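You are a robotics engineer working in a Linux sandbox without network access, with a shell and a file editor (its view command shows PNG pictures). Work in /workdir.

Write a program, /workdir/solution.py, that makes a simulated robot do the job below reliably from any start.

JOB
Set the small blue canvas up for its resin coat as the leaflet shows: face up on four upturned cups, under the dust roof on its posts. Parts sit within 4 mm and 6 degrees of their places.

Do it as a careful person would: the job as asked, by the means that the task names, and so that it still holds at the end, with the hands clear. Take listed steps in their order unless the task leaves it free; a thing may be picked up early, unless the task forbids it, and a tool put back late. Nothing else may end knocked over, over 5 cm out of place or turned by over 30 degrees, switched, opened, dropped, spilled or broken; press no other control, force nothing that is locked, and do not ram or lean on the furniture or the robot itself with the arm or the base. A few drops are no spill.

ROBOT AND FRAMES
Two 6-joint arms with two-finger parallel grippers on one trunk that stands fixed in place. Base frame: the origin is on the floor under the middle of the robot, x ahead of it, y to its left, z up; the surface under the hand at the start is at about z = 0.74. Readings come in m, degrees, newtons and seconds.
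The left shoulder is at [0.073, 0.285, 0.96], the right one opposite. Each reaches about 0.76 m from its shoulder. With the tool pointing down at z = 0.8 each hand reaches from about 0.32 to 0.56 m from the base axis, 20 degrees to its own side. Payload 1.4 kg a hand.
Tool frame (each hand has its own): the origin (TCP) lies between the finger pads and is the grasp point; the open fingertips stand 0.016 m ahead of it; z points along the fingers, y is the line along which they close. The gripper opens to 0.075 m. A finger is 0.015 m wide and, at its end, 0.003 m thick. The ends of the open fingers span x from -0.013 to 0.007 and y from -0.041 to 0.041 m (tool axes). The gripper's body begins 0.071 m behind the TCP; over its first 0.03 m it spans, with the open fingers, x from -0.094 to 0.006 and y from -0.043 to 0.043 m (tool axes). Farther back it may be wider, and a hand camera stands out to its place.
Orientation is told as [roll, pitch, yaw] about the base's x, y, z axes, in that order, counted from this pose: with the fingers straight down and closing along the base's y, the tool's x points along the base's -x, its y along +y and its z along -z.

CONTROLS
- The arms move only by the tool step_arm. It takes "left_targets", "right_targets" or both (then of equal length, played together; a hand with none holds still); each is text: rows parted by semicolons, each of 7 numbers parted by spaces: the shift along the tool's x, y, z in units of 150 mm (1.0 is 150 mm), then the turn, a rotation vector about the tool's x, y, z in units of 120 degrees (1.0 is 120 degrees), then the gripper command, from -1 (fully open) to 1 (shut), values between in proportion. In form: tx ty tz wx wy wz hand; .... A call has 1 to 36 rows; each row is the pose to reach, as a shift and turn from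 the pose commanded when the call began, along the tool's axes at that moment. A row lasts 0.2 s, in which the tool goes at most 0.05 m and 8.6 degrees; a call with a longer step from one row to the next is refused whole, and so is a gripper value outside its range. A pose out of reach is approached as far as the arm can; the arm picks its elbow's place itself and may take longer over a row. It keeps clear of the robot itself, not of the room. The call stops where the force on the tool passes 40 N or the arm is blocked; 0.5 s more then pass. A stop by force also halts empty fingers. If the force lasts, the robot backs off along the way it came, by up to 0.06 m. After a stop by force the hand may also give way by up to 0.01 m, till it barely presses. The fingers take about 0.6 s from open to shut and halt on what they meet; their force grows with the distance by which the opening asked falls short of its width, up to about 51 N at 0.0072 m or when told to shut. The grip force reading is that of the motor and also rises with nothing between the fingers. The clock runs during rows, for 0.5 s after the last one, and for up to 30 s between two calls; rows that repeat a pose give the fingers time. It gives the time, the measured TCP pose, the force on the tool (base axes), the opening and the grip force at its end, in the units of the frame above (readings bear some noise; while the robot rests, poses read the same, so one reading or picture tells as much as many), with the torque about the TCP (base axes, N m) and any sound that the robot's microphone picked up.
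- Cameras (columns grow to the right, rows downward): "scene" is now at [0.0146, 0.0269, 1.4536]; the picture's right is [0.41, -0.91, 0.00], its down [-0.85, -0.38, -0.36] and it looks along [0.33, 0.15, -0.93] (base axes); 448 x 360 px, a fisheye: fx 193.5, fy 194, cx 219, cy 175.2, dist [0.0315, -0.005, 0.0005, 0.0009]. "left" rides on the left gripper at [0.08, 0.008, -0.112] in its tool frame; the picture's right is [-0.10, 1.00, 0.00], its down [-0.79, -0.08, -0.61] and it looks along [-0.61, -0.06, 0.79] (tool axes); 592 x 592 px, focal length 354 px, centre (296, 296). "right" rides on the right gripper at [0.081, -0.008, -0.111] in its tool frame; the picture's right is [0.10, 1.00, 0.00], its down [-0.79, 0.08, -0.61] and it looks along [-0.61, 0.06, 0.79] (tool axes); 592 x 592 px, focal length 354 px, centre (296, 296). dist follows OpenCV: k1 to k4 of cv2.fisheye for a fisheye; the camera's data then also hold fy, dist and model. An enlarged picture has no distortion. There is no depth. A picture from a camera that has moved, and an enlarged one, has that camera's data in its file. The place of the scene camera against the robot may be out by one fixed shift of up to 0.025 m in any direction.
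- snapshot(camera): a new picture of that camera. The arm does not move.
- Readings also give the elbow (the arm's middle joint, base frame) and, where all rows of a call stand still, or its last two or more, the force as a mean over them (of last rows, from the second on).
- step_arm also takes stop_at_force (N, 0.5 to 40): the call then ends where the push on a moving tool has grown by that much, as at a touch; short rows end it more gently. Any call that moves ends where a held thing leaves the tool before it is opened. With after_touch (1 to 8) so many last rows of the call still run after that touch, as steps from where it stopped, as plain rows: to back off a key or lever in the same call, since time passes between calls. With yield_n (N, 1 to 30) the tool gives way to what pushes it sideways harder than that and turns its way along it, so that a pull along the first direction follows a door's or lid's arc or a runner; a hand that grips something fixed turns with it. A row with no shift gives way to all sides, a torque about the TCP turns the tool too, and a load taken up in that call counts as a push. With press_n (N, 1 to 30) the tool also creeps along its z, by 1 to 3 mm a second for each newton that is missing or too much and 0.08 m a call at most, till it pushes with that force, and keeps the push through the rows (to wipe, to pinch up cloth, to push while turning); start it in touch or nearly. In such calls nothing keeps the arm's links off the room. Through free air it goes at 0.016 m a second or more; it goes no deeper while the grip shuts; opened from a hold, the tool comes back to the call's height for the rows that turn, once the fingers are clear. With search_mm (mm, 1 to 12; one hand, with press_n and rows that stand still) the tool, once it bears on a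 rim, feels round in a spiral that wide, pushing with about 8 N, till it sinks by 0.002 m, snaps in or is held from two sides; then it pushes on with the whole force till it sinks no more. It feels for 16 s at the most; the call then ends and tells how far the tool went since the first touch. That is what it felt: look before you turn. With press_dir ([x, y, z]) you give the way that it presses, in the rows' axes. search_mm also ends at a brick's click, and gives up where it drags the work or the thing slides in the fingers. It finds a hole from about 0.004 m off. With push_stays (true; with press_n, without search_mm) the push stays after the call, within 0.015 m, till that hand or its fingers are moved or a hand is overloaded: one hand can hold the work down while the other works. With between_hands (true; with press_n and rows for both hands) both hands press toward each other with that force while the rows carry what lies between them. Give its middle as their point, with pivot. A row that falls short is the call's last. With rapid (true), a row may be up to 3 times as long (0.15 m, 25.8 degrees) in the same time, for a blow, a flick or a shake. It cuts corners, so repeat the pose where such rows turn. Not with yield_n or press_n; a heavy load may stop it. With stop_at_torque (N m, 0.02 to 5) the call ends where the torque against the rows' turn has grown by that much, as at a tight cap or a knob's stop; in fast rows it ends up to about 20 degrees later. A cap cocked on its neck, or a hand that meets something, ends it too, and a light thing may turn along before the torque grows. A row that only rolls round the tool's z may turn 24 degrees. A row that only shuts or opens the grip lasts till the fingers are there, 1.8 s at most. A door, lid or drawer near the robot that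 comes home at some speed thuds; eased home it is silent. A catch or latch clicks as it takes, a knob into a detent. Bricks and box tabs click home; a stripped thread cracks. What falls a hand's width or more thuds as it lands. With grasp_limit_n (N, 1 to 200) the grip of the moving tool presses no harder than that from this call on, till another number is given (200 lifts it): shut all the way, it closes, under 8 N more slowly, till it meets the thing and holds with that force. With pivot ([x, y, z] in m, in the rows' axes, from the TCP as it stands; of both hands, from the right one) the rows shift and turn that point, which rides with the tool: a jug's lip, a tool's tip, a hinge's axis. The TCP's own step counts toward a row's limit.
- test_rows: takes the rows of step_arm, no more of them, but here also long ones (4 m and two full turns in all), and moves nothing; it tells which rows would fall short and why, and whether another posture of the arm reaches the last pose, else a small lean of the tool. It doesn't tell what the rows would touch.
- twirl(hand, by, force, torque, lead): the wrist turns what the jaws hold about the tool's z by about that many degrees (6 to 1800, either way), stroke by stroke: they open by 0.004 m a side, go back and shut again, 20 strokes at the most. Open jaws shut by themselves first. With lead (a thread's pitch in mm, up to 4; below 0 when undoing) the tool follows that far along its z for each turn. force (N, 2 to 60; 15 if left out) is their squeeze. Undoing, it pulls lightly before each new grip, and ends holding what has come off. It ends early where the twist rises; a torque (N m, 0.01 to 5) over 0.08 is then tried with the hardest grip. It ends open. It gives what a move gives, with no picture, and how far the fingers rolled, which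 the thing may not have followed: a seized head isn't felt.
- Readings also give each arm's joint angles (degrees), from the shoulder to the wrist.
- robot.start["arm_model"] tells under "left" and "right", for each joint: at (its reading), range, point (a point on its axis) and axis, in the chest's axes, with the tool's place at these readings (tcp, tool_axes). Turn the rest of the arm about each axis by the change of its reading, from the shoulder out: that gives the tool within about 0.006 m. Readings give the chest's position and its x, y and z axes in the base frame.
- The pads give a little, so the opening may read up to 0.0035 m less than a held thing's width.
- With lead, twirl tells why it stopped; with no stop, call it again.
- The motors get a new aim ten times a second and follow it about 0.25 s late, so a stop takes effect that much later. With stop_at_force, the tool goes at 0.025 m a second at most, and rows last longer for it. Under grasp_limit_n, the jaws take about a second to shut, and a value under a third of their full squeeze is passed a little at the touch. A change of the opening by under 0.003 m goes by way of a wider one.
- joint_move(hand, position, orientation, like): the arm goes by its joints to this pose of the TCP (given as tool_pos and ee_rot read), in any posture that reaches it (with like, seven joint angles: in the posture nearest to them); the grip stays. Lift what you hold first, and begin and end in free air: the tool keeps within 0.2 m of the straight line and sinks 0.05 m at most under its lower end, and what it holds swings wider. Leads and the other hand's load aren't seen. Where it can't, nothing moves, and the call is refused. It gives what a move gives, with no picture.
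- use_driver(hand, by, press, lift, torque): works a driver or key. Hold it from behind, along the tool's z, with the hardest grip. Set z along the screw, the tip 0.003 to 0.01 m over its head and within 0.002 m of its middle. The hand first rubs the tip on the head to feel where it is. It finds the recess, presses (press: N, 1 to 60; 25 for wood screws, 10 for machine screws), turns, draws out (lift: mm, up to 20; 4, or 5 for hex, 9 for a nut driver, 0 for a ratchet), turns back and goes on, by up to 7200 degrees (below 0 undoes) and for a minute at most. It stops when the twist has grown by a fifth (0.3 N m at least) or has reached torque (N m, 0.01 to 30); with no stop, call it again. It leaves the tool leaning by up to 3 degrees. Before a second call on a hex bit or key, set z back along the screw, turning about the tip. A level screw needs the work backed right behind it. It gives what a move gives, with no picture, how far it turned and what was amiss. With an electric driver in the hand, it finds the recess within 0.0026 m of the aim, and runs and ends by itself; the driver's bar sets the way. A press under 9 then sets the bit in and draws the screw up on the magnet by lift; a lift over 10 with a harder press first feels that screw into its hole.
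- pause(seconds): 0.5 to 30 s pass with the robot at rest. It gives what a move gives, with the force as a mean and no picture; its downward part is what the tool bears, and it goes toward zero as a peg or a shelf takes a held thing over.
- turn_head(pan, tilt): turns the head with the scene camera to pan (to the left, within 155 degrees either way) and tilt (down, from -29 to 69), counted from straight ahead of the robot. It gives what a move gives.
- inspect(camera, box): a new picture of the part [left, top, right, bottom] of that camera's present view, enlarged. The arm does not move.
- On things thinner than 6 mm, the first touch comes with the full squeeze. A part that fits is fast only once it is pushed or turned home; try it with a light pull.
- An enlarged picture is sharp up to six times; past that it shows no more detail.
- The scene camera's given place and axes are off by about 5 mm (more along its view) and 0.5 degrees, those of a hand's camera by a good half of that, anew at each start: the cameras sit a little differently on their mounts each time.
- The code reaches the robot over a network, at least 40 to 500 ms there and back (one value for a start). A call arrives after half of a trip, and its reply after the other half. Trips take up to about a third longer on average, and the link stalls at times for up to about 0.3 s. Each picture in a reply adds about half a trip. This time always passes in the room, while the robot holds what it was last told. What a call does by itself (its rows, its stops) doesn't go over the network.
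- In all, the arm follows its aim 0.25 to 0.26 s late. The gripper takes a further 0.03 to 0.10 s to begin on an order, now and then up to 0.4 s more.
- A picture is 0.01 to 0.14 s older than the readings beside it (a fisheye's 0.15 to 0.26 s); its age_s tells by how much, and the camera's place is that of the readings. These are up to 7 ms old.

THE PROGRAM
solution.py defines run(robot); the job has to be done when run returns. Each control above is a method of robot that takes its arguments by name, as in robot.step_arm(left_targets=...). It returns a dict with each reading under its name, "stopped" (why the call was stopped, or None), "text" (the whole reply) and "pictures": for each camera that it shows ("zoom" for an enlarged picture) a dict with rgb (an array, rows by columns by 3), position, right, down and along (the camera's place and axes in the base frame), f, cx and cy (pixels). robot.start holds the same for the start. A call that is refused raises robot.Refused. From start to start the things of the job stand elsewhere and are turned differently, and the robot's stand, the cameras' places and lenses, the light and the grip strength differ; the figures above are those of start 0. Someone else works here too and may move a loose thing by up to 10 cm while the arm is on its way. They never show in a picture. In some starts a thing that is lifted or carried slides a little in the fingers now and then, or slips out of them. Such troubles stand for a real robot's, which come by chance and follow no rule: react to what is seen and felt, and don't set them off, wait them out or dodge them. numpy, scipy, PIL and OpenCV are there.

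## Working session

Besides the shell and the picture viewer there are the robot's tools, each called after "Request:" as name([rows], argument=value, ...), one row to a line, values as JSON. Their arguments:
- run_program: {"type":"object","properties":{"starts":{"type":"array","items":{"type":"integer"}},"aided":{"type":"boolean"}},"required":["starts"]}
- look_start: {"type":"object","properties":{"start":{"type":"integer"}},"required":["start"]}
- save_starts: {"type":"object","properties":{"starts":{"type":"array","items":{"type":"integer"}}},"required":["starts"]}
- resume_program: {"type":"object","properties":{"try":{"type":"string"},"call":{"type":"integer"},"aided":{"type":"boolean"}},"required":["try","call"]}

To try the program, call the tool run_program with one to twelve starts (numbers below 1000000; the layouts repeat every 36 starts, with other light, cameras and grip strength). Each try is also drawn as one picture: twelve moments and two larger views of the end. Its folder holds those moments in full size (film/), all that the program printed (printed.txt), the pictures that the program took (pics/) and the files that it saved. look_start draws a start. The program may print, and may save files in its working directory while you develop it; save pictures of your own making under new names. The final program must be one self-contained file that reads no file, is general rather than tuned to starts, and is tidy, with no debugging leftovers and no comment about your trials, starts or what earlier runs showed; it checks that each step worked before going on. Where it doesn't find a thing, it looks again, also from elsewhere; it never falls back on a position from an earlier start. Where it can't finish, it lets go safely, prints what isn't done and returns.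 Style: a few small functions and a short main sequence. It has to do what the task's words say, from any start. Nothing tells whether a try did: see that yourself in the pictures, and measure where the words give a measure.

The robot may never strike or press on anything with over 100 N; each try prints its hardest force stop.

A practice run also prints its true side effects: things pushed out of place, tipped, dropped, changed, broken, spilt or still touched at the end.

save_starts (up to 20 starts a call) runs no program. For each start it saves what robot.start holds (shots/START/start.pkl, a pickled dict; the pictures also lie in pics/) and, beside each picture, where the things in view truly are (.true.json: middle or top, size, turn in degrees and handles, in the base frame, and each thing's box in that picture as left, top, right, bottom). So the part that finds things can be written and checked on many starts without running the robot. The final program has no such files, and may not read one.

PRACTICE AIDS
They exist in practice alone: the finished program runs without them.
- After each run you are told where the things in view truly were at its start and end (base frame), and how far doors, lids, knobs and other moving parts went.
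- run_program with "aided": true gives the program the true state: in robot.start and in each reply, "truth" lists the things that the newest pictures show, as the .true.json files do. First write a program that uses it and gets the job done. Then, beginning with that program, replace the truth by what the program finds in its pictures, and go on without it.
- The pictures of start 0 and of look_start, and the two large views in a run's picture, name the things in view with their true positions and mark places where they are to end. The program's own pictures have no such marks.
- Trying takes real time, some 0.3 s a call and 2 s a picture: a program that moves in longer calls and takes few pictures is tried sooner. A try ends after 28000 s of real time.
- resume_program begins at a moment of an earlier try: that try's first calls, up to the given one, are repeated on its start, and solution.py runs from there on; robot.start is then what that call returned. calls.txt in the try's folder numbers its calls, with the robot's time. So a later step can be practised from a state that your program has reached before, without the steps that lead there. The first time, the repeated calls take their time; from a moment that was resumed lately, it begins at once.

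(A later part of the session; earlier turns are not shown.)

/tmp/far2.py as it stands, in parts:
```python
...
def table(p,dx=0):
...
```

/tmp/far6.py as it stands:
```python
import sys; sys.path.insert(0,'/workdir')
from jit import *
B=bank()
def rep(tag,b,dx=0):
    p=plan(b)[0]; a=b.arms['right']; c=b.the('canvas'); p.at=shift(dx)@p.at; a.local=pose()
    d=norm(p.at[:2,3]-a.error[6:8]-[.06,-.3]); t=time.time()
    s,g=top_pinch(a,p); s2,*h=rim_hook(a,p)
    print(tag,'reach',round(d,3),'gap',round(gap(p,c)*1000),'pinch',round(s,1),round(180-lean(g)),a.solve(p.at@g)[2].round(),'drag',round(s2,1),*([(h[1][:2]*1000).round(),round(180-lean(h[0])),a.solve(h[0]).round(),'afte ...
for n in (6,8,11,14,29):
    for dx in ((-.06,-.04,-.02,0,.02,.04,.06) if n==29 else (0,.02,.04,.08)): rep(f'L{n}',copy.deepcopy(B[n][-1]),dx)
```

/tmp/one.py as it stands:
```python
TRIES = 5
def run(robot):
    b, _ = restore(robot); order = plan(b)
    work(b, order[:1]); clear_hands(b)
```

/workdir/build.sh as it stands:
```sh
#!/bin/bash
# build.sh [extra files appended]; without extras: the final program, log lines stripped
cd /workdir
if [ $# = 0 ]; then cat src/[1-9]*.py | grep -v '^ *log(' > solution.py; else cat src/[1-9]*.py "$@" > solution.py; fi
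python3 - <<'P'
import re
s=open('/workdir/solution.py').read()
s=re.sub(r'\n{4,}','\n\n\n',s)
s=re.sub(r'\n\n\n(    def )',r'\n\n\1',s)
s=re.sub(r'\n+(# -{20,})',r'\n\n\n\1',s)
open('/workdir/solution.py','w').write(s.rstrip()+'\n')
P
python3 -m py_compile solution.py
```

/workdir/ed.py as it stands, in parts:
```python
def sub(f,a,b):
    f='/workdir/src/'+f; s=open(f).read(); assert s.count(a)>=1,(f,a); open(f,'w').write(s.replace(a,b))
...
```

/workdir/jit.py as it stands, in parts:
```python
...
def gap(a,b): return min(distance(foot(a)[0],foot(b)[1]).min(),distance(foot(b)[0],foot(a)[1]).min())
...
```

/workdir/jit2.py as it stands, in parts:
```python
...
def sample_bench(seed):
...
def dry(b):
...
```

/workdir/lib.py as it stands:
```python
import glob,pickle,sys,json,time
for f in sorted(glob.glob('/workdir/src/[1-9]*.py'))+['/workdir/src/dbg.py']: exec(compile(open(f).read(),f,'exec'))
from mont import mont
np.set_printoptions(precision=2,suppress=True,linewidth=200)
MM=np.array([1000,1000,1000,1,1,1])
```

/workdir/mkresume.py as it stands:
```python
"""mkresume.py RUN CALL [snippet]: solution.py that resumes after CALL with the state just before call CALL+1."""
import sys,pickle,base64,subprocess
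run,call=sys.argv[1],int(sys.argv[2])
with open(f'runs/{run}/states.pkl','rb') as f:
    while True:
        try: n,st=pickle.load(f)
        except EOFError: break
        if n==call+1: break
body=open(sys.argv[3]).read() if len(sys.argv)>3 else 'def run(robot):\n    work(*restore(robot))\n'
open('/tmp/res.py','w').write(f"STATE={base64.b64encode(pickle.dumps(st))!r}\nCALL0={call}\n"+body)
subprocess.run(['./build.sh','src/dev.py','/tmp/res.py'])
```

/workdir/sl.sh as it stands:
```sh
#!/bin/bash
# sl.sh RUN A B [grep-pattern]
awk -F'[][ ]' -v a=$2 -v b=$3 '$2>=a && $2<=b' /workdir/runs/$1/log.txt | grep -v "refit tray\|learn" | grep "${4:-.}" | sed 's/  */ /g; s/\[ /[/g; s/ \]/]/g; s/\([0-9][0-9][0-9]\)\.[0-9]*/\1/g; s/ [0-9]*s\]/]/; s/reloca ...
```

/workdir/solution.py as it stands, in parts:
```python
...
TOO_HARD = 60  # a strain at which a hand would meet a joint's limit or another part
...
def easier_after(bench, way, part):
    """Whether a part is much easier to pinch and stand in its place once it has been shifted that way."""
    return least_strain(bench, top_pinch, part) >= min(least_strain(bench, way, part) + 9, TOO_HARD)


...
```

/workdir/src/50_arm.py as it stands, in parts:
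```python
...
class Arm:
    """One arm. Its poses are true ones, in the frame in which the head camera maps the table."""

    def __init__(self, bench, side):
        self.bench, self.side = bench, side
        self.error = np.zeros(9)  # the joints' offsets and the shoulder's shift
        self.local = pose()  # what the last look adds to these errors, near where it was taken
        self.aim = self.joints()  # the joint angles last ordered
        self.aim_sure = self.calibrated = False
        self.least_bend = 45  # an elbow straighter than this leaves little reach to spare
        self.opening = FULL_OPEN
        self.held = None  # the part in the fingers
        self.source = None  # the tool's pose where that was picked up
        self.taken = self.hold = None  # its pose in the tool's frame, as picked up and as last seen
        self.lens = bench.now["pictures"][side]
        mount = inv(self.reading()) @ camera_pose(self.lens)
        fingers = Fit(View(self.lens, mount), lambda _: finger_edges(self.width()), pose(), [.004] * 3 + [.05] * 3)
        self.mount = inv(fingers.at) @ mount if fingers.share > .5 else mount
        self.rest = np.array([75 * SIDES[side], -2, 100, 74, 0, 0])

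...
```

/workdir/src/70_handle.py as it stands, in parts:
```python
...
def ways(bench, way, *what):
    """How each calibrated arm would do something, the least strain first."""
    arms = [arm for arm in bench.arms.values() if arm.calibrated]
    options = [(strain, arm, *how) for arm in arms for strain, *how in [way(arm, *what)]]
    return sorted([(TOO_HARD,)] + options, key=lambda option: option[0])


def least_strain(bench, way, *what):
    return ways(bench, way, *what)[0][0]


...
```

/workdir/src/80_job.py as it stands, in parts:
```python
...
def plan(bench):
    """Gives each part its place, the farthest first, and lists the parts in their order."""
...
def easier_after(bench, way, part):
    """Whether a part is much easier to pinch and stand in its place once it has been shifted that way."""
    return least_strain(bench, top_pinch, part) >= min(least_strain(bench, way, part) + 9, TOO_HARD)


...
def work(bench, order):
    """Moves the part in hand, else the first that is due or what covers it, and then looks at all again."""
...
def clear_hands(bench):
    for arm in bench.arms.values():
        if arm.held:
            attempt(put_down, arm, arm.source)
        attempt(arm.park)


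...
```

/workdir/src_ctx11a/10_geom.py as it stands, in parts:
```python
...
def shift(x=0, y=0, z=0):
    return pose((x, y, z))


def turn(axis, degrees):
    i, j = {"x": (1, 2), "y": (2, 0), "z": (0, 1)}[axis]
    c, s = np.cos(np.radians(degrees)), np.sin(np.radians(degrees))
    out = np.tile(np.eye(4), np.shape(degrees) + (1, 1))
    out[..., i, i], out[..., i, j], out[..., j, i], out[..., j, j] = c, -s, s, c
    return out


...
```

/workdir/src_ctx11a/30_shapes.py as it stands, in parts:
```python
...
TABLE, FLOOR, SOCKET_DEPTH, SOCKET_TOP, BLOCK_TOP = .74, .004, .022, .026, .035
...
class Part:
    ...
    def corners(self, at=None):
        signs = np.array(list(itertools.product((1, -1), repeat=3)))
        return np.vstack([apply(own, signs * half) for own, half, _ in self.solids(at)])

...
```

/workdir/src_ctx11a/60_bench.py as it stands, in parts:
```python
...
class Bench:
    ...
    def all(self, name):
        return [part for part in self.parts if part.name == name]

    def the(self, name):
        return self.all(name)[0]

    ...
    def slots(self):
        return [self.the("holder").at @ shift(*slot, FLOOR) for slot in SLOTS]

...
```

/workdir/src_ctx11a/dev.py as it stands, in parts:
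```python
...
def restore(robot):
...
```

```bash
cd /workdir && python3 - <<'P'
import sys; sys.path.insert(0,'/workdir')
from ed import *
sub(A,"""        self.least_bend = 45  # an elbow straighter than this leaves little reach to spare
""","")
sub(A,'''maps the table."""

''','''maps the table."""
    least_bend = 45  # an elbow straighter than this leaves little reach to spare

''')
P
./build.sh src/dev.py;  python3 /tmp/far6.py
```

```text
L6 reach 0.616 gap 33 pinch 24.8 35 50.0 drag 29.9 [-35.  20.] 52 [ 10.  69.  60.   3. -31.  63.] after 29.3 0.5
L6 reach 0.636 gap 53 pinch 26.4 35 33.0 drag 26.4 [-56.  21.] 40 [  -1.   65.   61.   12.  -12. -104.] after 32.5 0.6
L6 reach 0.656 gap 73 pinch 51.4 45 45.0 drag 21.6 [-39.  -7.] 43 [ 3. 69. 54. 11.  5. 96.] after 25.2 0.5
L6 reach 0.696 gap 113 pinch 114.4 55 38.0 drag 24.6 [-75. -27.] 52 [  0.  77.  44.   5.  15. 103.] after 10.8 0.5
L8 reach 0.654 gap 74 pinch 19.8 50 44.0 drag 13.8 [-39.  -7.] 49 [ -8.  72.  53.   6.  14. -72.] after 12.1 0.6
L8 reach 0.674 gap 94 pinch 49.9 55 38.0 drag 24.7 [-59. -10.] 52 [ -8.  77.  45.   7.  14. -73.] after 12.0 0.5
L8 reach 0.694 gap 114 pinch 68.9 55 31.0 drag 30.3 [-79. -14.] 55 [  0.  76.  51.  -2.   8. 102.] after 12.0 0.5
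L8 reach 0.734 gap 154 pinch 198.7 65 34.0 drag 52.8 [-38. -14.] 73 [ -3.  90.  38. -20.  22. 103.] after 106.1 0.3
L11 reach 0.628 gap 26 pinch 26.9 35 41.0 drag 60 0.3
L11 reach 0.648 gap 46 pinch 48.3 40 38.0 drag 29.4 [-39.   7.] 46 [  2.  66.  64.   5.  -7. -96.] after 24.0 0.4
L11 reach 0.668 gap 66 pinch 82.9 50 31.0 drag 30.5 [-39.   7.] 46 [  2.  71.  53.  11.  -7. -96.] after 27.7 0.5
L11 reach 0.708 gap 106 pinch 178.6 55 32.0 drag 47.0 [-56. -21.] 55 [  4.  81.  40.   6.  14. 102.] after 47.7 0.5
L14 reach 0.613 gap 21 pinch 24.3 35 53.0 drag 55.2 [-26.  31.] 55 [  8.  82.  34.  28. -43.  42.] after 33.6 0.4
L14 reach 0.633 gap 41 pinch 29.2 35 36.0 drag 36.4 [-35.  20.] 52 [  5.  72.  55.   8. -27.  61.] after 20.3 0.5
L14 reach 0.653 gap 60 pinch 48.0 40 36.0 drag 35.2 [-39.  -7.] 40 [-2. 71. 50. 21.  8. 93.] after 21.8 0.6
L14 reach 0.693 gap 100 pinch 116.5 55 45.0 drag 42.4 [-98. -17.] 55 [-2. 76. 51. -1. 10. 91.] after 25.7 0.6
L29 reach 0.638 gap 79 pinch 31.4 40 42.0 drag 14.6 [-39.  -7.] 46 [-4. 63. 70.  7. 10. 96.] after 10.5 0.9
L29 reach 0.658 gap 99 pinch 52.2 45 40.0 drag 15.4 [-59. -10.] 46 [-3. 68. 59. 12. 10. 96.] after 10.4 0.9
L29 reach 0.678 gap 119 pinch 66.4 50 36.0 drag 16.2 [-79. -14.] 49 [-3. 73. 52. 12. 11. 96.] after 10.3 0.7
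L29 reach 0.698 gap 139 pinch 64.4 55 30.0 drag 20.8 [-94.  34.] 52 [  -5.   79.   43.   13.  -11. -102.] after 7.5 0.7
L29 reach 0.717 gap 159 pinch 90.0 60 33.0 drag 34.7 [-59. -10.] 67 [ -4.  82.  49. -12.  14.  92.] after 65.7 0.5
L29 reach 0.737 gap 179 pinch 213.4 65 28.0 drag 49.9 [-59. -10.] 70 [ -4.  86.  44. -14.  14.  92.] after 66.9 0.4
L29 reach 0.757 gap 199 pinch 1001.3 20 -63.0 drag 60 0.2
```

```bash
cd /workdir && sed -i 's/TRIES = 5/TRIES = 6/' /tmp/one.py && python3 mkresume.py 068_start224 40 /tmp/one.py; tail -32 runs/068_start224/calls.txt | head -8 | cut -c1-100
cat > /tmp/one2.py <<'E'
TRIES = 6
def run(robot):
    b, _ = restore(robot); order = plan(b)
    order[0].at = shift(.791, -.335, .74); order[0].lost = False
    work(b, order[:1]); clear_hands(b)
E
python3 mkresume.py 068_start224 68 /tmp/one2.py
```

```text
38 76.4 s step_arm
39 76.4 s snapshot
40 80.8 s step_arm
41 80.9 s inspect
42 86.4 s step_arm
43 86.4 s snapshot
44 88.6 s pause
45 90.2 s step_arm
```

Request:
resume_program(try="068_start224", call=68, aided=true)

```text
start 224: the program ran to its end; ended at 289 s after 88 calls; force stops 0; side effects: none; picture: runs/069_start224/film.png
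truly, at the start (base frame, m): drip tray middle [0.473, -0.119, 0.753], turned 88.0 degrees; riser cup middle [0.715, -0.324, 0.762], turned 6.0 degrees; riser cup middle [0.359, -0.294, 0.762], turned 95.0 degrees; riser cup middle [0.331, -0.403, 0.762], turned -4.0 degrees; riser cup middle [0.405, -0.405, 0.762], turned 99.0 degrees; small blue canvas middle [0.544, -0.353, 0.784], turned -86.0 degrees; roof post middle [0.512, -0.482, 0.804], turned -94.0 degrees; roof post middle [0.556, -0.485, 0.804], turned -94.0 degrees; roof post middle [0.6, -0.488, 0.804], turned -94.0 degrees; roof post middle [0.643, -0.492, 0.804], turned -94.0 degrees; dust roof middle [0.449, 0.187, 0.766], turned -170.0 degrees; canvas block middle [0.544, -0.353, 0.757], turned -86.0 degrees; post holder middle [0.578, -0.487, 0.753], turned -94.0 degrees; yellow t-shirt middle [0.493, -0.731, 0.766], its own corners (two of the hem, then the upper outer ends) [[0.511, -0.739, 0.741], [0.477, -0.68, 0.741], [0.455, -0.644, 0.745], [0.559, -0.804, 0.741]], the middle of its top edge [0.493, -0.616, 0.741], 24% lying open
truly, at the end (base frame, m): drip tray middle [0.465, -0.117, 0.753], turned 86.0 degrees; riser cup middle [0.359, -0.294, 0.762], turned 95.0 degrees; riser cup middle [0.331, -0.403, 0.762], turned -4.0 degrees; riser cup middle [0.405, -0.405, 0.762], turned 99.0 degrees; small blue canvas middle [0.544, -0.353, 0.784], turned -86.0 degrees; roof post middle [0.512, -0.482, 0.804], turned -94.0 degrees; roof post middle [0.556, -0.485, 0.804], turned -94.0 degrees; roof post middle [0.6, -0.488, 0.804], turned -94.0 degrees; roof post middle [0.643, -0.492, 0.804], turned -94.0 degrees; dust roof middle [0.449, 0.187, 0.766], turned -170.0 degrees; brown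 carton right bottom flap middle [0.376, 0.68, 0.744], turned to -0.0 degrees (shut 90.0, open 0.0); brown carton back bottom flap middle [0.372, 0.715, 0.751], turned to 0.0 degrees (shut 90.0, open 0.0); brown carton right wall middle [0.461, 0.68, 0.744], turned to 2.0 degrees (shut 90.0, open 0.0)
truly, parts that move: brown carton back bottom flap turns from 90 (shut) to 0 (open) degrees: 0 at the start, 0 to 0 on the way, 0 at the end; brown carton right bottom flap turns from 90 (shut) to 0 (open) degrees: -0 at the start, -0 to -0 on the way, -0 at the end; brown carton right wall turns from 90 (shut) to 0 (open) degrees: 2 at the start, 2 to 2 on the way, 2 at the end
```

```bash
cd /workdir && W=170 ./sl.sh 069_start224 40 200 | grep -v "rr canvas\|rr post\|feel\|find_held\|park" | head -70
```

```text
[72] == cup [791 -335 740] yaw 0.0 lean 0.0 -> [512 -53.6 744] yaw 86.7 lean 0.0
[72] easiest right 51.1
[72] way [-39.4 -6.9 -0.] tilt 73
[73] draw_near/travel r n29 [805 -341 832] lag [-0.9 -6.3 5.5] q [-3 81 45 -19 11 99] w 0.1 g 44.0 F [-13.1, -0.2, 4.2]
[74] fit1 draw_near/register cup sh 1.00 n 60 [789 -336 743] yaw 0.0 lean 0.6 d [-1.4 -1.1 3.2] T [792, -356, 762] 8.0 0 E [3.2 3.7 3.7]
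[75] draw_near/glide r n18 [804 -334 798] lag [-2. 0.4 -7.4] q [-3 85 44 -23 12 100] w 0.1 g 44.1 F [6.1, -0.1, -2.5]
[76] fit2 draw_near/register cup sh 0.97 n 39 [791 -336 741] yaw -0.1 lean 0.2 d [0.4 -1.5 1.6] T [792, -356, 762] 8.0 0 E [5.1 3.1 2.1]
[77] draw_near/glide r n20 [808 -337 789] lag [1.6 -2. 6.4] q [-3 89 40 -24 12 100] w 0.1 g 43.9 F [3.5, -0.1, -0.9]
[78] step/glide r n27 [767 -344 789] lag [0.1 -1.9 6.3] q [-4 78 66 -39 13 100] w 0.1 g 43.5 F [-0.8, 0.2, -0.1]
[79] withdraw/glide r n12 [767 -342 815] lag [0.5 0.2 -8.1] q [-4 72 68 -34 13 100] w 0.1 g 44.0 F [5.4, -0.1, -2.1]
[88] fit9 attempt/update cup sh 1.00 n 60 [772 -333 740] yaw -0.0 lean 0.0 d [8.7 6.6 0.] T [775, -352, 762] 8.0 0 E [2.8 2.4 0.5]
[89] fit10 rr cup sh 1.00 n 60 [773 -332 740] yaw -0.0 lean 0.0 d [10.4 7. 0.] T [775, -352, 762] 8.0 0 E [4.5 2.8 0.5]
[90] fit11 rr cup sh 1.00 n 60 [773 -332 740] yaw -0.0 lean 0.0 d [10.4 7. 0.] T [775, -352, 762] 8.0 0 E [4.5 2.8 0.5]
[90] == cup [773 -332 740] yaw -0.0 lean 0.0 -> [512 -53.6 744] yaw 86.7 lean 0.0
[90] easiest right 38.2
[90] way [-40. -0. -0.] tilt 67
[91] draw_near/travel r n30 [788 -338 832] lag [-0.6 -2.8 4.5] q [-1 76 50 -13 1 96] w 0.1 g 43.1 F [-13.0, 0.1, 2.6]
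[92] fit12 draw_near/register cup sh 1.00 n 60 [771 -334 742] yaw 0.0 lean 0.5 d [-2.3 -1.1 2.8] T [775, -352, 762] 8.0 0 E [2. 1.8 3.3]
[93] draw_near/glide r n16 [787 -335 801] lag [-1.7 0.6 -4.5] q [0 79 51 -18 0 96] w 0.1 g 43.6 F [-8.3, 0.3, 1.8]
[94] fit13 draw_near/register cup sh 0.98 n 42 [774 -334 740] yaw -0.0 lean 0.2 d [0.2 -1.4 0.6] T [775, -352, 762] 8.0 0 E [4.6 1.4 1.1]
[95] draw_near/glide r n19 [791 -336 789] lag [1.9 -0.8 5.7] q [0 82 48 -19 0 96] w 0.1 g 43.9 F [-1.0, 0.2, 1.6]
[96] step/glide r n21 [752 -337 791] lag [3. -1.2 7.5] q [-1 72 70 -32 0 96] w 0.1 g 43.6 F [-3.4, -0.2, 1.0]
[97] withdraw/glide r n12 [746 -334 817] lag [-2.6 1.6 -7.1] q [0 67 74 -28 0 96] w 0.1 g 43.9 F [6.2, -0.1, -2.9]
[106] fit20 attempt/update cup sh 1.00 n 60 [742 -330 740] yaw -0.0 lean 0.0 d [-2.9 2.5 0.] T [745, -350, 762] 10.0 0 E [3.5 3.3 0.5]
[107] fit21 rr cup sh 1.00 n 60 [743 -330 740] yaw -0.0 lean 0.0 d [-2.6 2.5 0.] T [745, -350, 762] 10.0 0 E [3.9 3.3 0.5]
[108] fit22 rr cup sh 1.00 n 60 [743 -330 740] yaw -0.0 lean 0.0 d [-2.6 2.5 0.] T [745, -350, 762] 10.0 0 E [3.9 3.3 0.5]
[108] == cup [743 -330 740] yaw -0.0 lean 0.0 -> [512 -53.6 744] yaw 86.7 lean 0.0
[108] easiest right 20.0
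[108] way [-60. -0. -0.] tilt 52
[109] draw_near/travel r n27 [760 -335 837] lag [0.3 -2.2 7.9] q [0 70 48 8 0 95] w 0.1 g 44.1 F [5.0, 0.3, 1.5]
[110] fit23 draw_near/register cup sh 1.00 n 60 [742 -331 742] yaw 0.0 lean 0.4 d [-0.7 -0.9 2.9] T [745, -350, 762] 10.0 0 E [3.1 2.4 3.4]
[111] draw_near/glide r n16 [759 -333 804] lag [-0.5 -0.4 -3.7] q [0 73 50 4 0 96] w 0.1 g 44.3 F [0.0, 0.0, 0.2]
[112] fit24 draw_near/register cup sh 1.00 n 46 [743 -332 740] yaw -0.0 lean 0.3 d [-0.1 -2.2 0.7] T [745, -350, 762] 10.0 0 E [3.7 1.2 1.2]
[113] draw_near/glide r n19 [761 -334 789] lag [1.9 -1.5 3.8] q [0 75 50 1 0 96] w 0.1 g 43.6 F [-5.3, 0.0, 0.1]
[114] step/glide r n28 [706 -334 794] lag [6.6 -1.3 8.4] q [0 61 80 -16 -1 96] w 0.1 g 43.5 F [2.0, -0.3, -0.6]
[115] withdraw/glide r n12 [700 -332 821] lag [0.9 1.3 -4.4] q [0 56 80 -9 0 96] w 0.1 g 43.9 F [3.3, -0.1, -1.9]
[124] fit31 attempt/update cup sh 1.00 n 60 [696 -328 740] yaw -0.0 lean 0.0 d [1.3 1.9 0.] T [699, -347, 762] 12.0 0 E [3.2 2.2 0.5]
[125] fit32 rr cup sh 1.00 n 60 [697 -328 740] yaw -0.0 lean 0.0 d [1.8 2. 0.] T [699, -347, 762] 12.0 0 E [3.7 2.2 0.5]
[126] fit33 rr cup sh 1.00 n 60 [697 -328 740] yaw -0.0 lean 0.0 d [1.8 1.9 0.] T [699, -347, 762] 12.0 0 E [3.7 2.2 0.5]
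[126] == cup [697 -328 740] yaw -0.0 lean 0.0 -> [512 -53.6 744] yaw 86.7 lean 0.0
[128] second_sight/travel r n21 [596 -353 895] lag [-3.1 -2.9 3.3] q [-3 47 59 46 -2 46] w 75.0 g 0.0 F [-9.4, -1.1, -1.2]
[129] fit34 second_sight/register tray sh 0.95 n 39 [458 -103 738] yaw 86.8 lean 0.2 d [-0.9 -2.8 -1.4] T [465, -117, 753] 86.0 0 E [-0.9 -2.7 -1.4]
[130] EXAMINE cup sh 1.00 [698 -328 739] yaw -0.1 lean 1.2 T 0 E [4.2 2.3 0.4]
[130] easiest right 11.2
[131] pinch/travel r n20 [678 -311 849] lag [-0.3 -2.2 6.2] q [5 62 50 28 -36 -31] w 69.8 g 0.0 F [-2.1, 0.4, 1.1]
[132] fit35 pinch/register cup sh 1.00 n 60 [696 -329 741] yaw -0.1 lean 1.0 d [-1.8 -1.1 1.9] T [699, -347, 762] 12.0 0 E [2.5 1.3 2.3]
[133] pinch/glide r n24 [687 -316 809] lag [1.5 0.9 4.6] q [4 67 49 24 -36 -31] w 69.8 g 0.0 F [5.0, 0.4, -0.4]
[134] fit36 pinch/register cup sh 1.00 n 60 [698 -329 740] yaw -0.1 lean 1.0 d [-0.1 -1.3 0.1] T [699, -347, 762] 12.0 0 E [4.3 1. 0.5]
[135] pinch/glide r n28 [689 -322 770] lag [-1.9 0.5 -4.8] q [4 73 47 22 -36 -30] w 69.8 g 0.1 F [-0.9, -0.5, -0.7]
[136] take/grip r n8 [690 -322 770] lag [-1.1 0.1 -4.9] q [4 73 47 21 -36 -30] w 45.0 g 12.0 F [1.9, 0.4, 0.0]
[137] step/glide r n14 [690 -322 796] lag [-1. 0.5 -4.4] q [4 70 45 25 -36 -30] w 45.0 g 12.1 F [11.5, 1.4, -1.1]
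[138] hover/travel r n14 [503 -49. 814] lag [-1.2 -2. 3.3] q [39 55 68 48 -48 -72] w 45.0 g 12.5 F [-4.5, -4.4, 0.1]
[139] step/glide r n11 [504 -47.7 808] lag [-0.3 -0.7 -2.6] q [39 55 68 46 -49 -72] w 45.0 g 11.9 F [-1.5, -1.5, 1.0]
[142] align/glide r n22 [503 -47.3 787] lag [-0.8 -1.2 -1.8] q [40 57 70 43 -49 -72] w 45.0 g 11.9 F [-1.1, -1.8, -0.4]
[144] miss [-0.7 -1.1 0.5] [0.1 -0.2 -0.3]
[145] step/glide r n15 [504 -47.1 775] lag [-0.9 -1.3 -1.1] q [40 59 70 42 -49 -72] w 45.0 g 11.6 F [-2.5, -2.3, -0.4]
[145] sunk to [511 -54. 744] yaw 2.9 lean 0.4
[146] release/grip r n4 [504 -46.1 775] lag [-0.6 -0.3 -1.2] q [40 59 70 41 -49 -72] w 70.0 g 0.1 F [-0.1, 0.5, -0.9]
[147] withdraw/glide r n12 [494 -35.7 821] lag [-1.1 1.8 -3.] q [41 55 66 51 -49 -74] w 70.0 g 0.0 F [1.3, 0.3, 0.9]
```

```bash
cd /workdir && cat jit2.py | head -50; cat lay.py | head -40
```

```text
import os; os.environ['OMP_NUM_THREADS']=os.environ['OPENBLAS_NUM_THREADS']='1'
from jit import *
import lib; lib.log=lambda *a:None
B=bank(); ALL=[b for v in B.values() for b in v]
def sample_bench(seed):
    rng=np.random.default_rng(seed); b=copy.deepcopy(B[seed%24][0]); src=ALL[rng.integers(len(ALL))]
    for s in SIDES:
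        if src.arms[s].calibrated: b.arms[s].error[:6]=src.arms[s].error[:6]
        b.arms[s].aim=b.arms[s].rest; b.arms[s].local=pose()
    P=[p for p in b.parts if p.name not in('post','block')]
    G=shift(*rng.uniform(-1,1,2)*[.008,.02])
    for p in b.parts: p.at=G@p.at
    for p in P*2:
        for _ in range(10):
            old=p.at; p.at=shift(*rng.uniform(-1,1,2)*(.04 if p.name=='cup' else .011))@old@turn('z',rng.uniform(-5,5))
            if all(gap(p,o)>.016 for o in P if o is not p) and p.at[0,3]>min(b.the('tray').at[0,3]-.16,old[0,3]) and p.at[0,3]>.22: break
            p.at=old
    b.the('block').at=b.the('canvas').at@shift(z=-BLOCK_TOP)
    for p,s in zip(b.all('post'),b.slots()): p.at=s
    for p in b.parts: p.home=p.at
    for a in b.arms.values(): a.calibrated=len(a.lookouts(b.the('tray').at[:3,3]))>=4
    return b
def dry(b):
    out=[]
    for p in plan(b):
        for hop in range(2):
            p.stop=next_socket(b,p) if p.name=='post' else p.place
            w=ways(b,edge_pinch if p.name=='canvas' else top_pinch,p)[0]
            out.append((p.name[:2]+(w[1].side[0] if w[1:] else '!'),round(w[0])))
            p.at=b.goal(p)
            if p.stop is p.place: break
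        if p.name=='canvas':
            S=[]
            for a in range(0,360,90):
                p.at=shift(*apply(turn('z',a),[-.008,0,0]))@b.goal(p); S.append(round(least_strain(b,edge_push,p)))
            p.at=b.goal(p); out.append(('n'+str(S).replace(' ',''),0))
    return out
if __name__=='__main__':
    for seed in range(int(sys.argv[1]),int(sys.argv[2])):
        o=dry(sample_bench(seed)); print(seed,seed%24,max(s for _,s in o),*[f'{a}{s}' for a,s in o],flush=True)
from lib import *
def truth(n):
    out=[]
    for f in glob.glob(f'/workdir/shots/{n}/pics/*.true.json'):
        d=json.load(open(f)); d=d if isinstance(d,list) else d.get('things',d.get('truth'))
        out+=d
    for run in sorted(glob.glob('/workdir/runs/*_start*')):
        if int(run.split('start')[1])%36==n and glob.glob(run+'/truth0.pkl'): out+=pickle.load(open(run+'/truth0.pkl','rb')); break
    u=[]
    for t in out:
        if not any(x['name']==t['name'] and norm(np.subtract(x['centre'],t['centre']))<.01 for x in u): u.append(t)
    return u
def layout(n):
    P=[]
    for t in truth(n):
        nm=t['name'].split()[-1]
        if t['name'] in('drip tray','riser cup','small blue canvas','dust roof','roof post','coating leaflet'):
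            z=TABLE+{'canvas':BLOCK_TOP,'post':FLOOR}.get(nm,0)
            P.append(Part(nm,shift(*t['centre'][:2],z)@turn('z',t['yaw'] if nm not in('cup','post') else 0)))
    g=lambda nm:[p for p in P if p.name==nm]
    if g('canvas'): P.append(Part('block',g('canvas')[0].at@shift(z=-BLOCK_TOP)))
    if len(g('post'))==4: P.append(Part('holder',shift(*np.mean([p.at[:2,3] for p in g('post')],0),TABLE)@turn('z',90)))
    return P
class FakeArm(Arm):
    def __init__(s,b,side):
        s.bench,s.side=b,side; s.error=np.zeros(9); s.local=pose(); s.held=None; s.rest=s.aim=np.array([75.*SIDES[side],-2,100,74,0,0])
        k=-SIDES[side]; s.mount=campose(dict(position=[.08,-.008*k,-.112],right=[.1*k,1,0],down=[-.79,.08*k,-.61],along=[-.61,.06*k,.79])); s.calibrated=True
    def joints(s): return s.aim
    def width(s): return .04
def fake(n):
    b=Bench.__new__(Bench); b.parts=layout(n); b.arms={s:FakeArm(b,s) for s in SIDES}; return b
if __name__=='__main__':
    for n in range(24):
        b=fake(n); f=lambda p:f"({p.at[0,3]*100:.0f},{p.at[1,3]*100:.0f}"+(f"|{yaw(p.at):.0f})" if p.period else ")")
        print(n,*[nm[:4]+''.join(f(p) for p in b.all(nm)) for nm in('tray','canvas','holder','roof','leaflet','cup')])
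```

```bash
cd /workdir && cat > jit3.py <<'E'
from jit2 import *
def moved(seed):
    rng=np.random.default_rng(seed+999); b=sample_bench(seed); name=['tray','tray','holder','roof','canvas'][seed%5]
    P=[p for p in b.parts if p.name not in('post','block')]; p=b.the(name); old=p.at
    for _ in range(100):
        a=rng.uniform(0,6.283); d=rng.uniform(.05,.1)*np.array([np.cos(a),np.sin(a)]); t=rng.uniform(-25,25)
        p.at=shift(*d)@old@turn('z',t)
        if all(gap(p,o)>.005 for o in P if o is not p) and p.corners()[:,0].min()>.2 and p.corners()[:,0].max()<.82: break
        p.at=old; d=0*d
    b.the('block').at=b.the('canvas').at@shift(z=-BLOCK_TOP)
    for q,s in zip(b.all('post'),b.slots()): q.at=s
    return b,f'{name} {(d*100).round()} {t:.0f} ->{(p.at[:2,3]*100).round()}'
def dry2(b):
    for c in plan(b)[:4]:
        for _ in range(4):
            if easier_after(b,rim_hook,c) and least_strain(b,rim_hook,c)<60: c.at=ways(b,rim_hook,c)[0][-1]
    return dry(b)
if __name__=='__main__':
    for seed in range(int(sys.argv[1]),int(sys.argv[2])):
        b,t=moved(seed); o=dry2(b); print(max(s for _,s in o),seed,seed%24,t,*[f'{a}{s}' for a,s in o],flush=True)
E
(timeout 400 python3 jit3.py 0 60 > /tmp/j1.txt 2>&1 & timeout 400 python3 jit3.py 60 120 > /tmp/j2.txt 2>&1; wait); cat /tmp/j1.txt /tmp/j2.txt | wc -l;  cat /tmp/j1.txt /tmp/j2.txt | sort -rn | head -30
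```

```text
22
18 60 12 tray [-0.  0.] -20 ->[40. -6.] cur1 cur1 cur1 cur1 cal18 n[18,1,2,1]0 por4 por2 por2 por2 rol2
17 4 4 canvas [5. 1.] 20 ->[ 45. -14.] cur3 cul1 cur1 cur1 car17 n[10,0,2,1]0 por2 pol2 por3 por2 por2 rol1
16 67 19 holder [-7.  4.] -24 ->[ 45. -45.] cur1 cur1 cur1 cur1 car16 n[0,1,4,1]0 por4 por2 por2 por2 rol3
15 6 6 tray [-6.  1.] -8 ->[46.  1.] cur15 cur1 cur1 cur1 cal12 n[1,1,5,1]0 por2 pol3 por2 por2 por3 rol2
13 70 22 tray [-0.  0.] 12 ->[ 52. -12.] cur2 cur1 cur1 cur1 car13 n[0,1,5,1]0 por4 por3 por3 por3 ror4
11 8 8 roof [3. 8.] 20 ->[49. 25.] cur11 cur1 cur1 cur1 car11 n[0,1,4,1]0 por4 por2 por3 por4 rol5
11 65 17 tray [-5.  2.] 12 ->[32.  4.] cur1 cur2 cur1 cur1 cal11 n[26,1,1,1]0 por4 por3 por2 por2 rol1
11 5 5 tray [-7. -0.] -21 ->[41. -7.] cur1 cur1 cur1 cur1 car11 n[1,0,2,1]0 por4 por2 por3 por4 rol3
11 1 1 tray [-1.  6.] 6 ->[ 52. -23.] cur1 cur1 cur1 cur1 car11 n[0,2,5,3]0 por3 por3 por3 por4 ror3
10 7 7 holder [-9.  1.] 14 ->[ 43. -31.] cul1 cur3 cur4 cur1 cal10 n[4,1,3,1]0 por2 pol2 por3 por3 por2 rol1
10 68 20 roof [-0.  9.] -15 ->[40. 35.] cur2 cur1 cur1 cur1 cal10 n[0,1,5,1]0 por2 pol3 por2 por2 por2 rol2
10 64 16 canvas [ 9. -2.] -10 ->[ 64. -59.] cur1 cur1 cur1 cur1 car10 n[0,1,3,1]0 por3 por3 por4 por5 ror2
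10 62 14 holder [-6. -5.] -10 ->[ 50. -45.] cur5 cur1 cur1 cur1 cal10 n[0,1,5,1]0 por2 pol3 por2 por2 por3 rol2
10 3 3 roof [-5.  5.] 12 ->[44. 32.] cur2 cur2 cul1 cur1 car10 n[0,1,33,1]0 por2 pol3 por3 por2 por3 rol3
9 66 18 tray [ 6. -0.] 17 ->[43.  4.] cul2 cur2 cur1 cur1 cal9 n[0,1,5,1]0 por2 pol2 por3 por2 por2 rol2
8 69 21 canvas [ 8. -0.] 10 ->[ 60. -19.] cur2 cur1 cur2 cur1 car8 n[23,1,2,1]0 por2 pol2 por2 por2 por2 rol1
8 63 15 roof [-6.  8.] -23 ->[42. 40.] cul2 cur2 cul1 cur1 cal8 n[0,1,4,1]0 por2 pol2 por3 por3 por2 rol2
7 9 9 canvas [9. 2.] -14 ->[ 56. -16.] cul2 cul1 cur1 cur1 car7 n[5,0,3,1]0 por2 pol2 por3 por2 por3 rol1
7 61 13 tray [ 9. -1.] -11 ->[48.  7.] cul2 cul2 cur3 cur1 car7 n[0,1,21,1]0 por2 pol3 por4 por3 por2 rol2
7 2 2 holder [-4. -3.] -16 ->[ 48. -37.] cul2 cul1 cur2 cur1 cal7 n[10,1,3,1]0 por2 pol2 por3 por2 por2 rol2
7 10 10 tray [-9.  4.] -10 ->[39.  5.] cur2 cur1 cur1 cur1 cal7 n[6,1,2,1]0 por2 pol2 por2 por2 por3 rol1
7 0 0 tray [-8. -1.] -1 ->[34. -1.] cur1 cur1 cur1 cur1 cal7 n[19,0,1,1]0 por3 por2 por2 por3 rol1
```

```bash
cd /workdir && python3 - <<'P'
import sys; sys.path.insert(0,'/workdir')
from ed import *
sub(J,"""    return least_strain(bench, top_pinch, part) >= min(least_strain(bench, way, part) + 9, TOO_HARD)
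""","""    direct = least_strain(bench, top_pinch, part)
    return direct > 9 and direct >= min(least_strain(bench, way, part) + 9, TOO_HARD)
""")
P
./build.sh && cp solution.py solution_070.py && awk 'length>120' solution.py; ./build.sh src/dev.py; W=150 ./sl.sh 068_start24 150 440 "TROUBLE\|== post\|miss\|foot" | head -60
```

```text
[174] miss [-1.2 -2.1 0.7] [0.6 -0.3 0.2]
[177] miss [-0.1 0.4 -2.2] [0. -0.3 -0.]
[209] == post [429 -442 744] yaw 89.6 lean 0.3 -> [563 28.1 744] yaw 89.6 lean 0.0
[225] miss [0.2 -0.5 -1.3] [-0.1 0.1 -0.2]
[227] foot [1.4 0.6 -3.]
[229] foot [1.2 0.1 -8.3]
[231] foot [1.1 0.1 -22.4]
[249] == post [473 -442 744] yaw 89.7 lean 0.3 -> [562 -182 744] yaw 89.4 lean 0.0
[265] miss [0.8 0.9 -1.] [0.4 0.1 -0.2]
[267] foot [4.7 -1.1 -0.4]
[267] TROUBLE a post does not enter its socket
[269] == post [560 -182 791] yaw 119 lean 0.5 -> [562 -182 744] yaw 119 lean 0.0
[278] miss [0.3 -0.4 1.2] [0.8 0.1 0.2]
[280] foot [4.7 -0.5 -0.4]
[280] TROUBLE a post does not enter its socket
[295] == post [133 -538 927] yaw 29.4 lean 14.4 -> [562 -182 744] yaw 119 lean 0.0
[304] miss [-0.7 -0.7 0.3] [-1.3 0.3 0.]
[306] foot [-0.4 0. -7.6]
[308] foot [0.3 0.3 -20.2]
[321] == post [516 -441 744] yaw 89.0 lean 0.3 -> [394 29.8 744] yaw 89.3 lean 0.0
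[337] miss [-2.6 0.2 -1.5] [-0.5 0.3 -0.2]
[341] miss [0.6 -0.3 0.] [-0.4 0.2 -0.1]
[343] foot [0.6 -0.1 -5.4]
[345] foot [0.4 -0.1 -20.4]
[361] == post [558 -441 744] yaw 89.2 lean 0.3 -> [391 -180 744] yaw 89.3 lean 0.0
[377] miss [-1.8 0.9 -1.3] [-0.2 0.3 0.2]
[381] miss [0.3 -0.2 -0.2] [-0.5 0.2 -0.2]
[383] foot [0.6 0.1 -6.5]
[385] foot [1.2 0.2 -21.3]
[414] miss [0.3 4.1 -0.6] [0. -0.2 -0.3]
[417] miss [-0.8 -1.8 1.4] [0.1 0.3 0.3]
[420] miss [-0.1 1.2 -1.1] [0.1 0.1 0.1]
```

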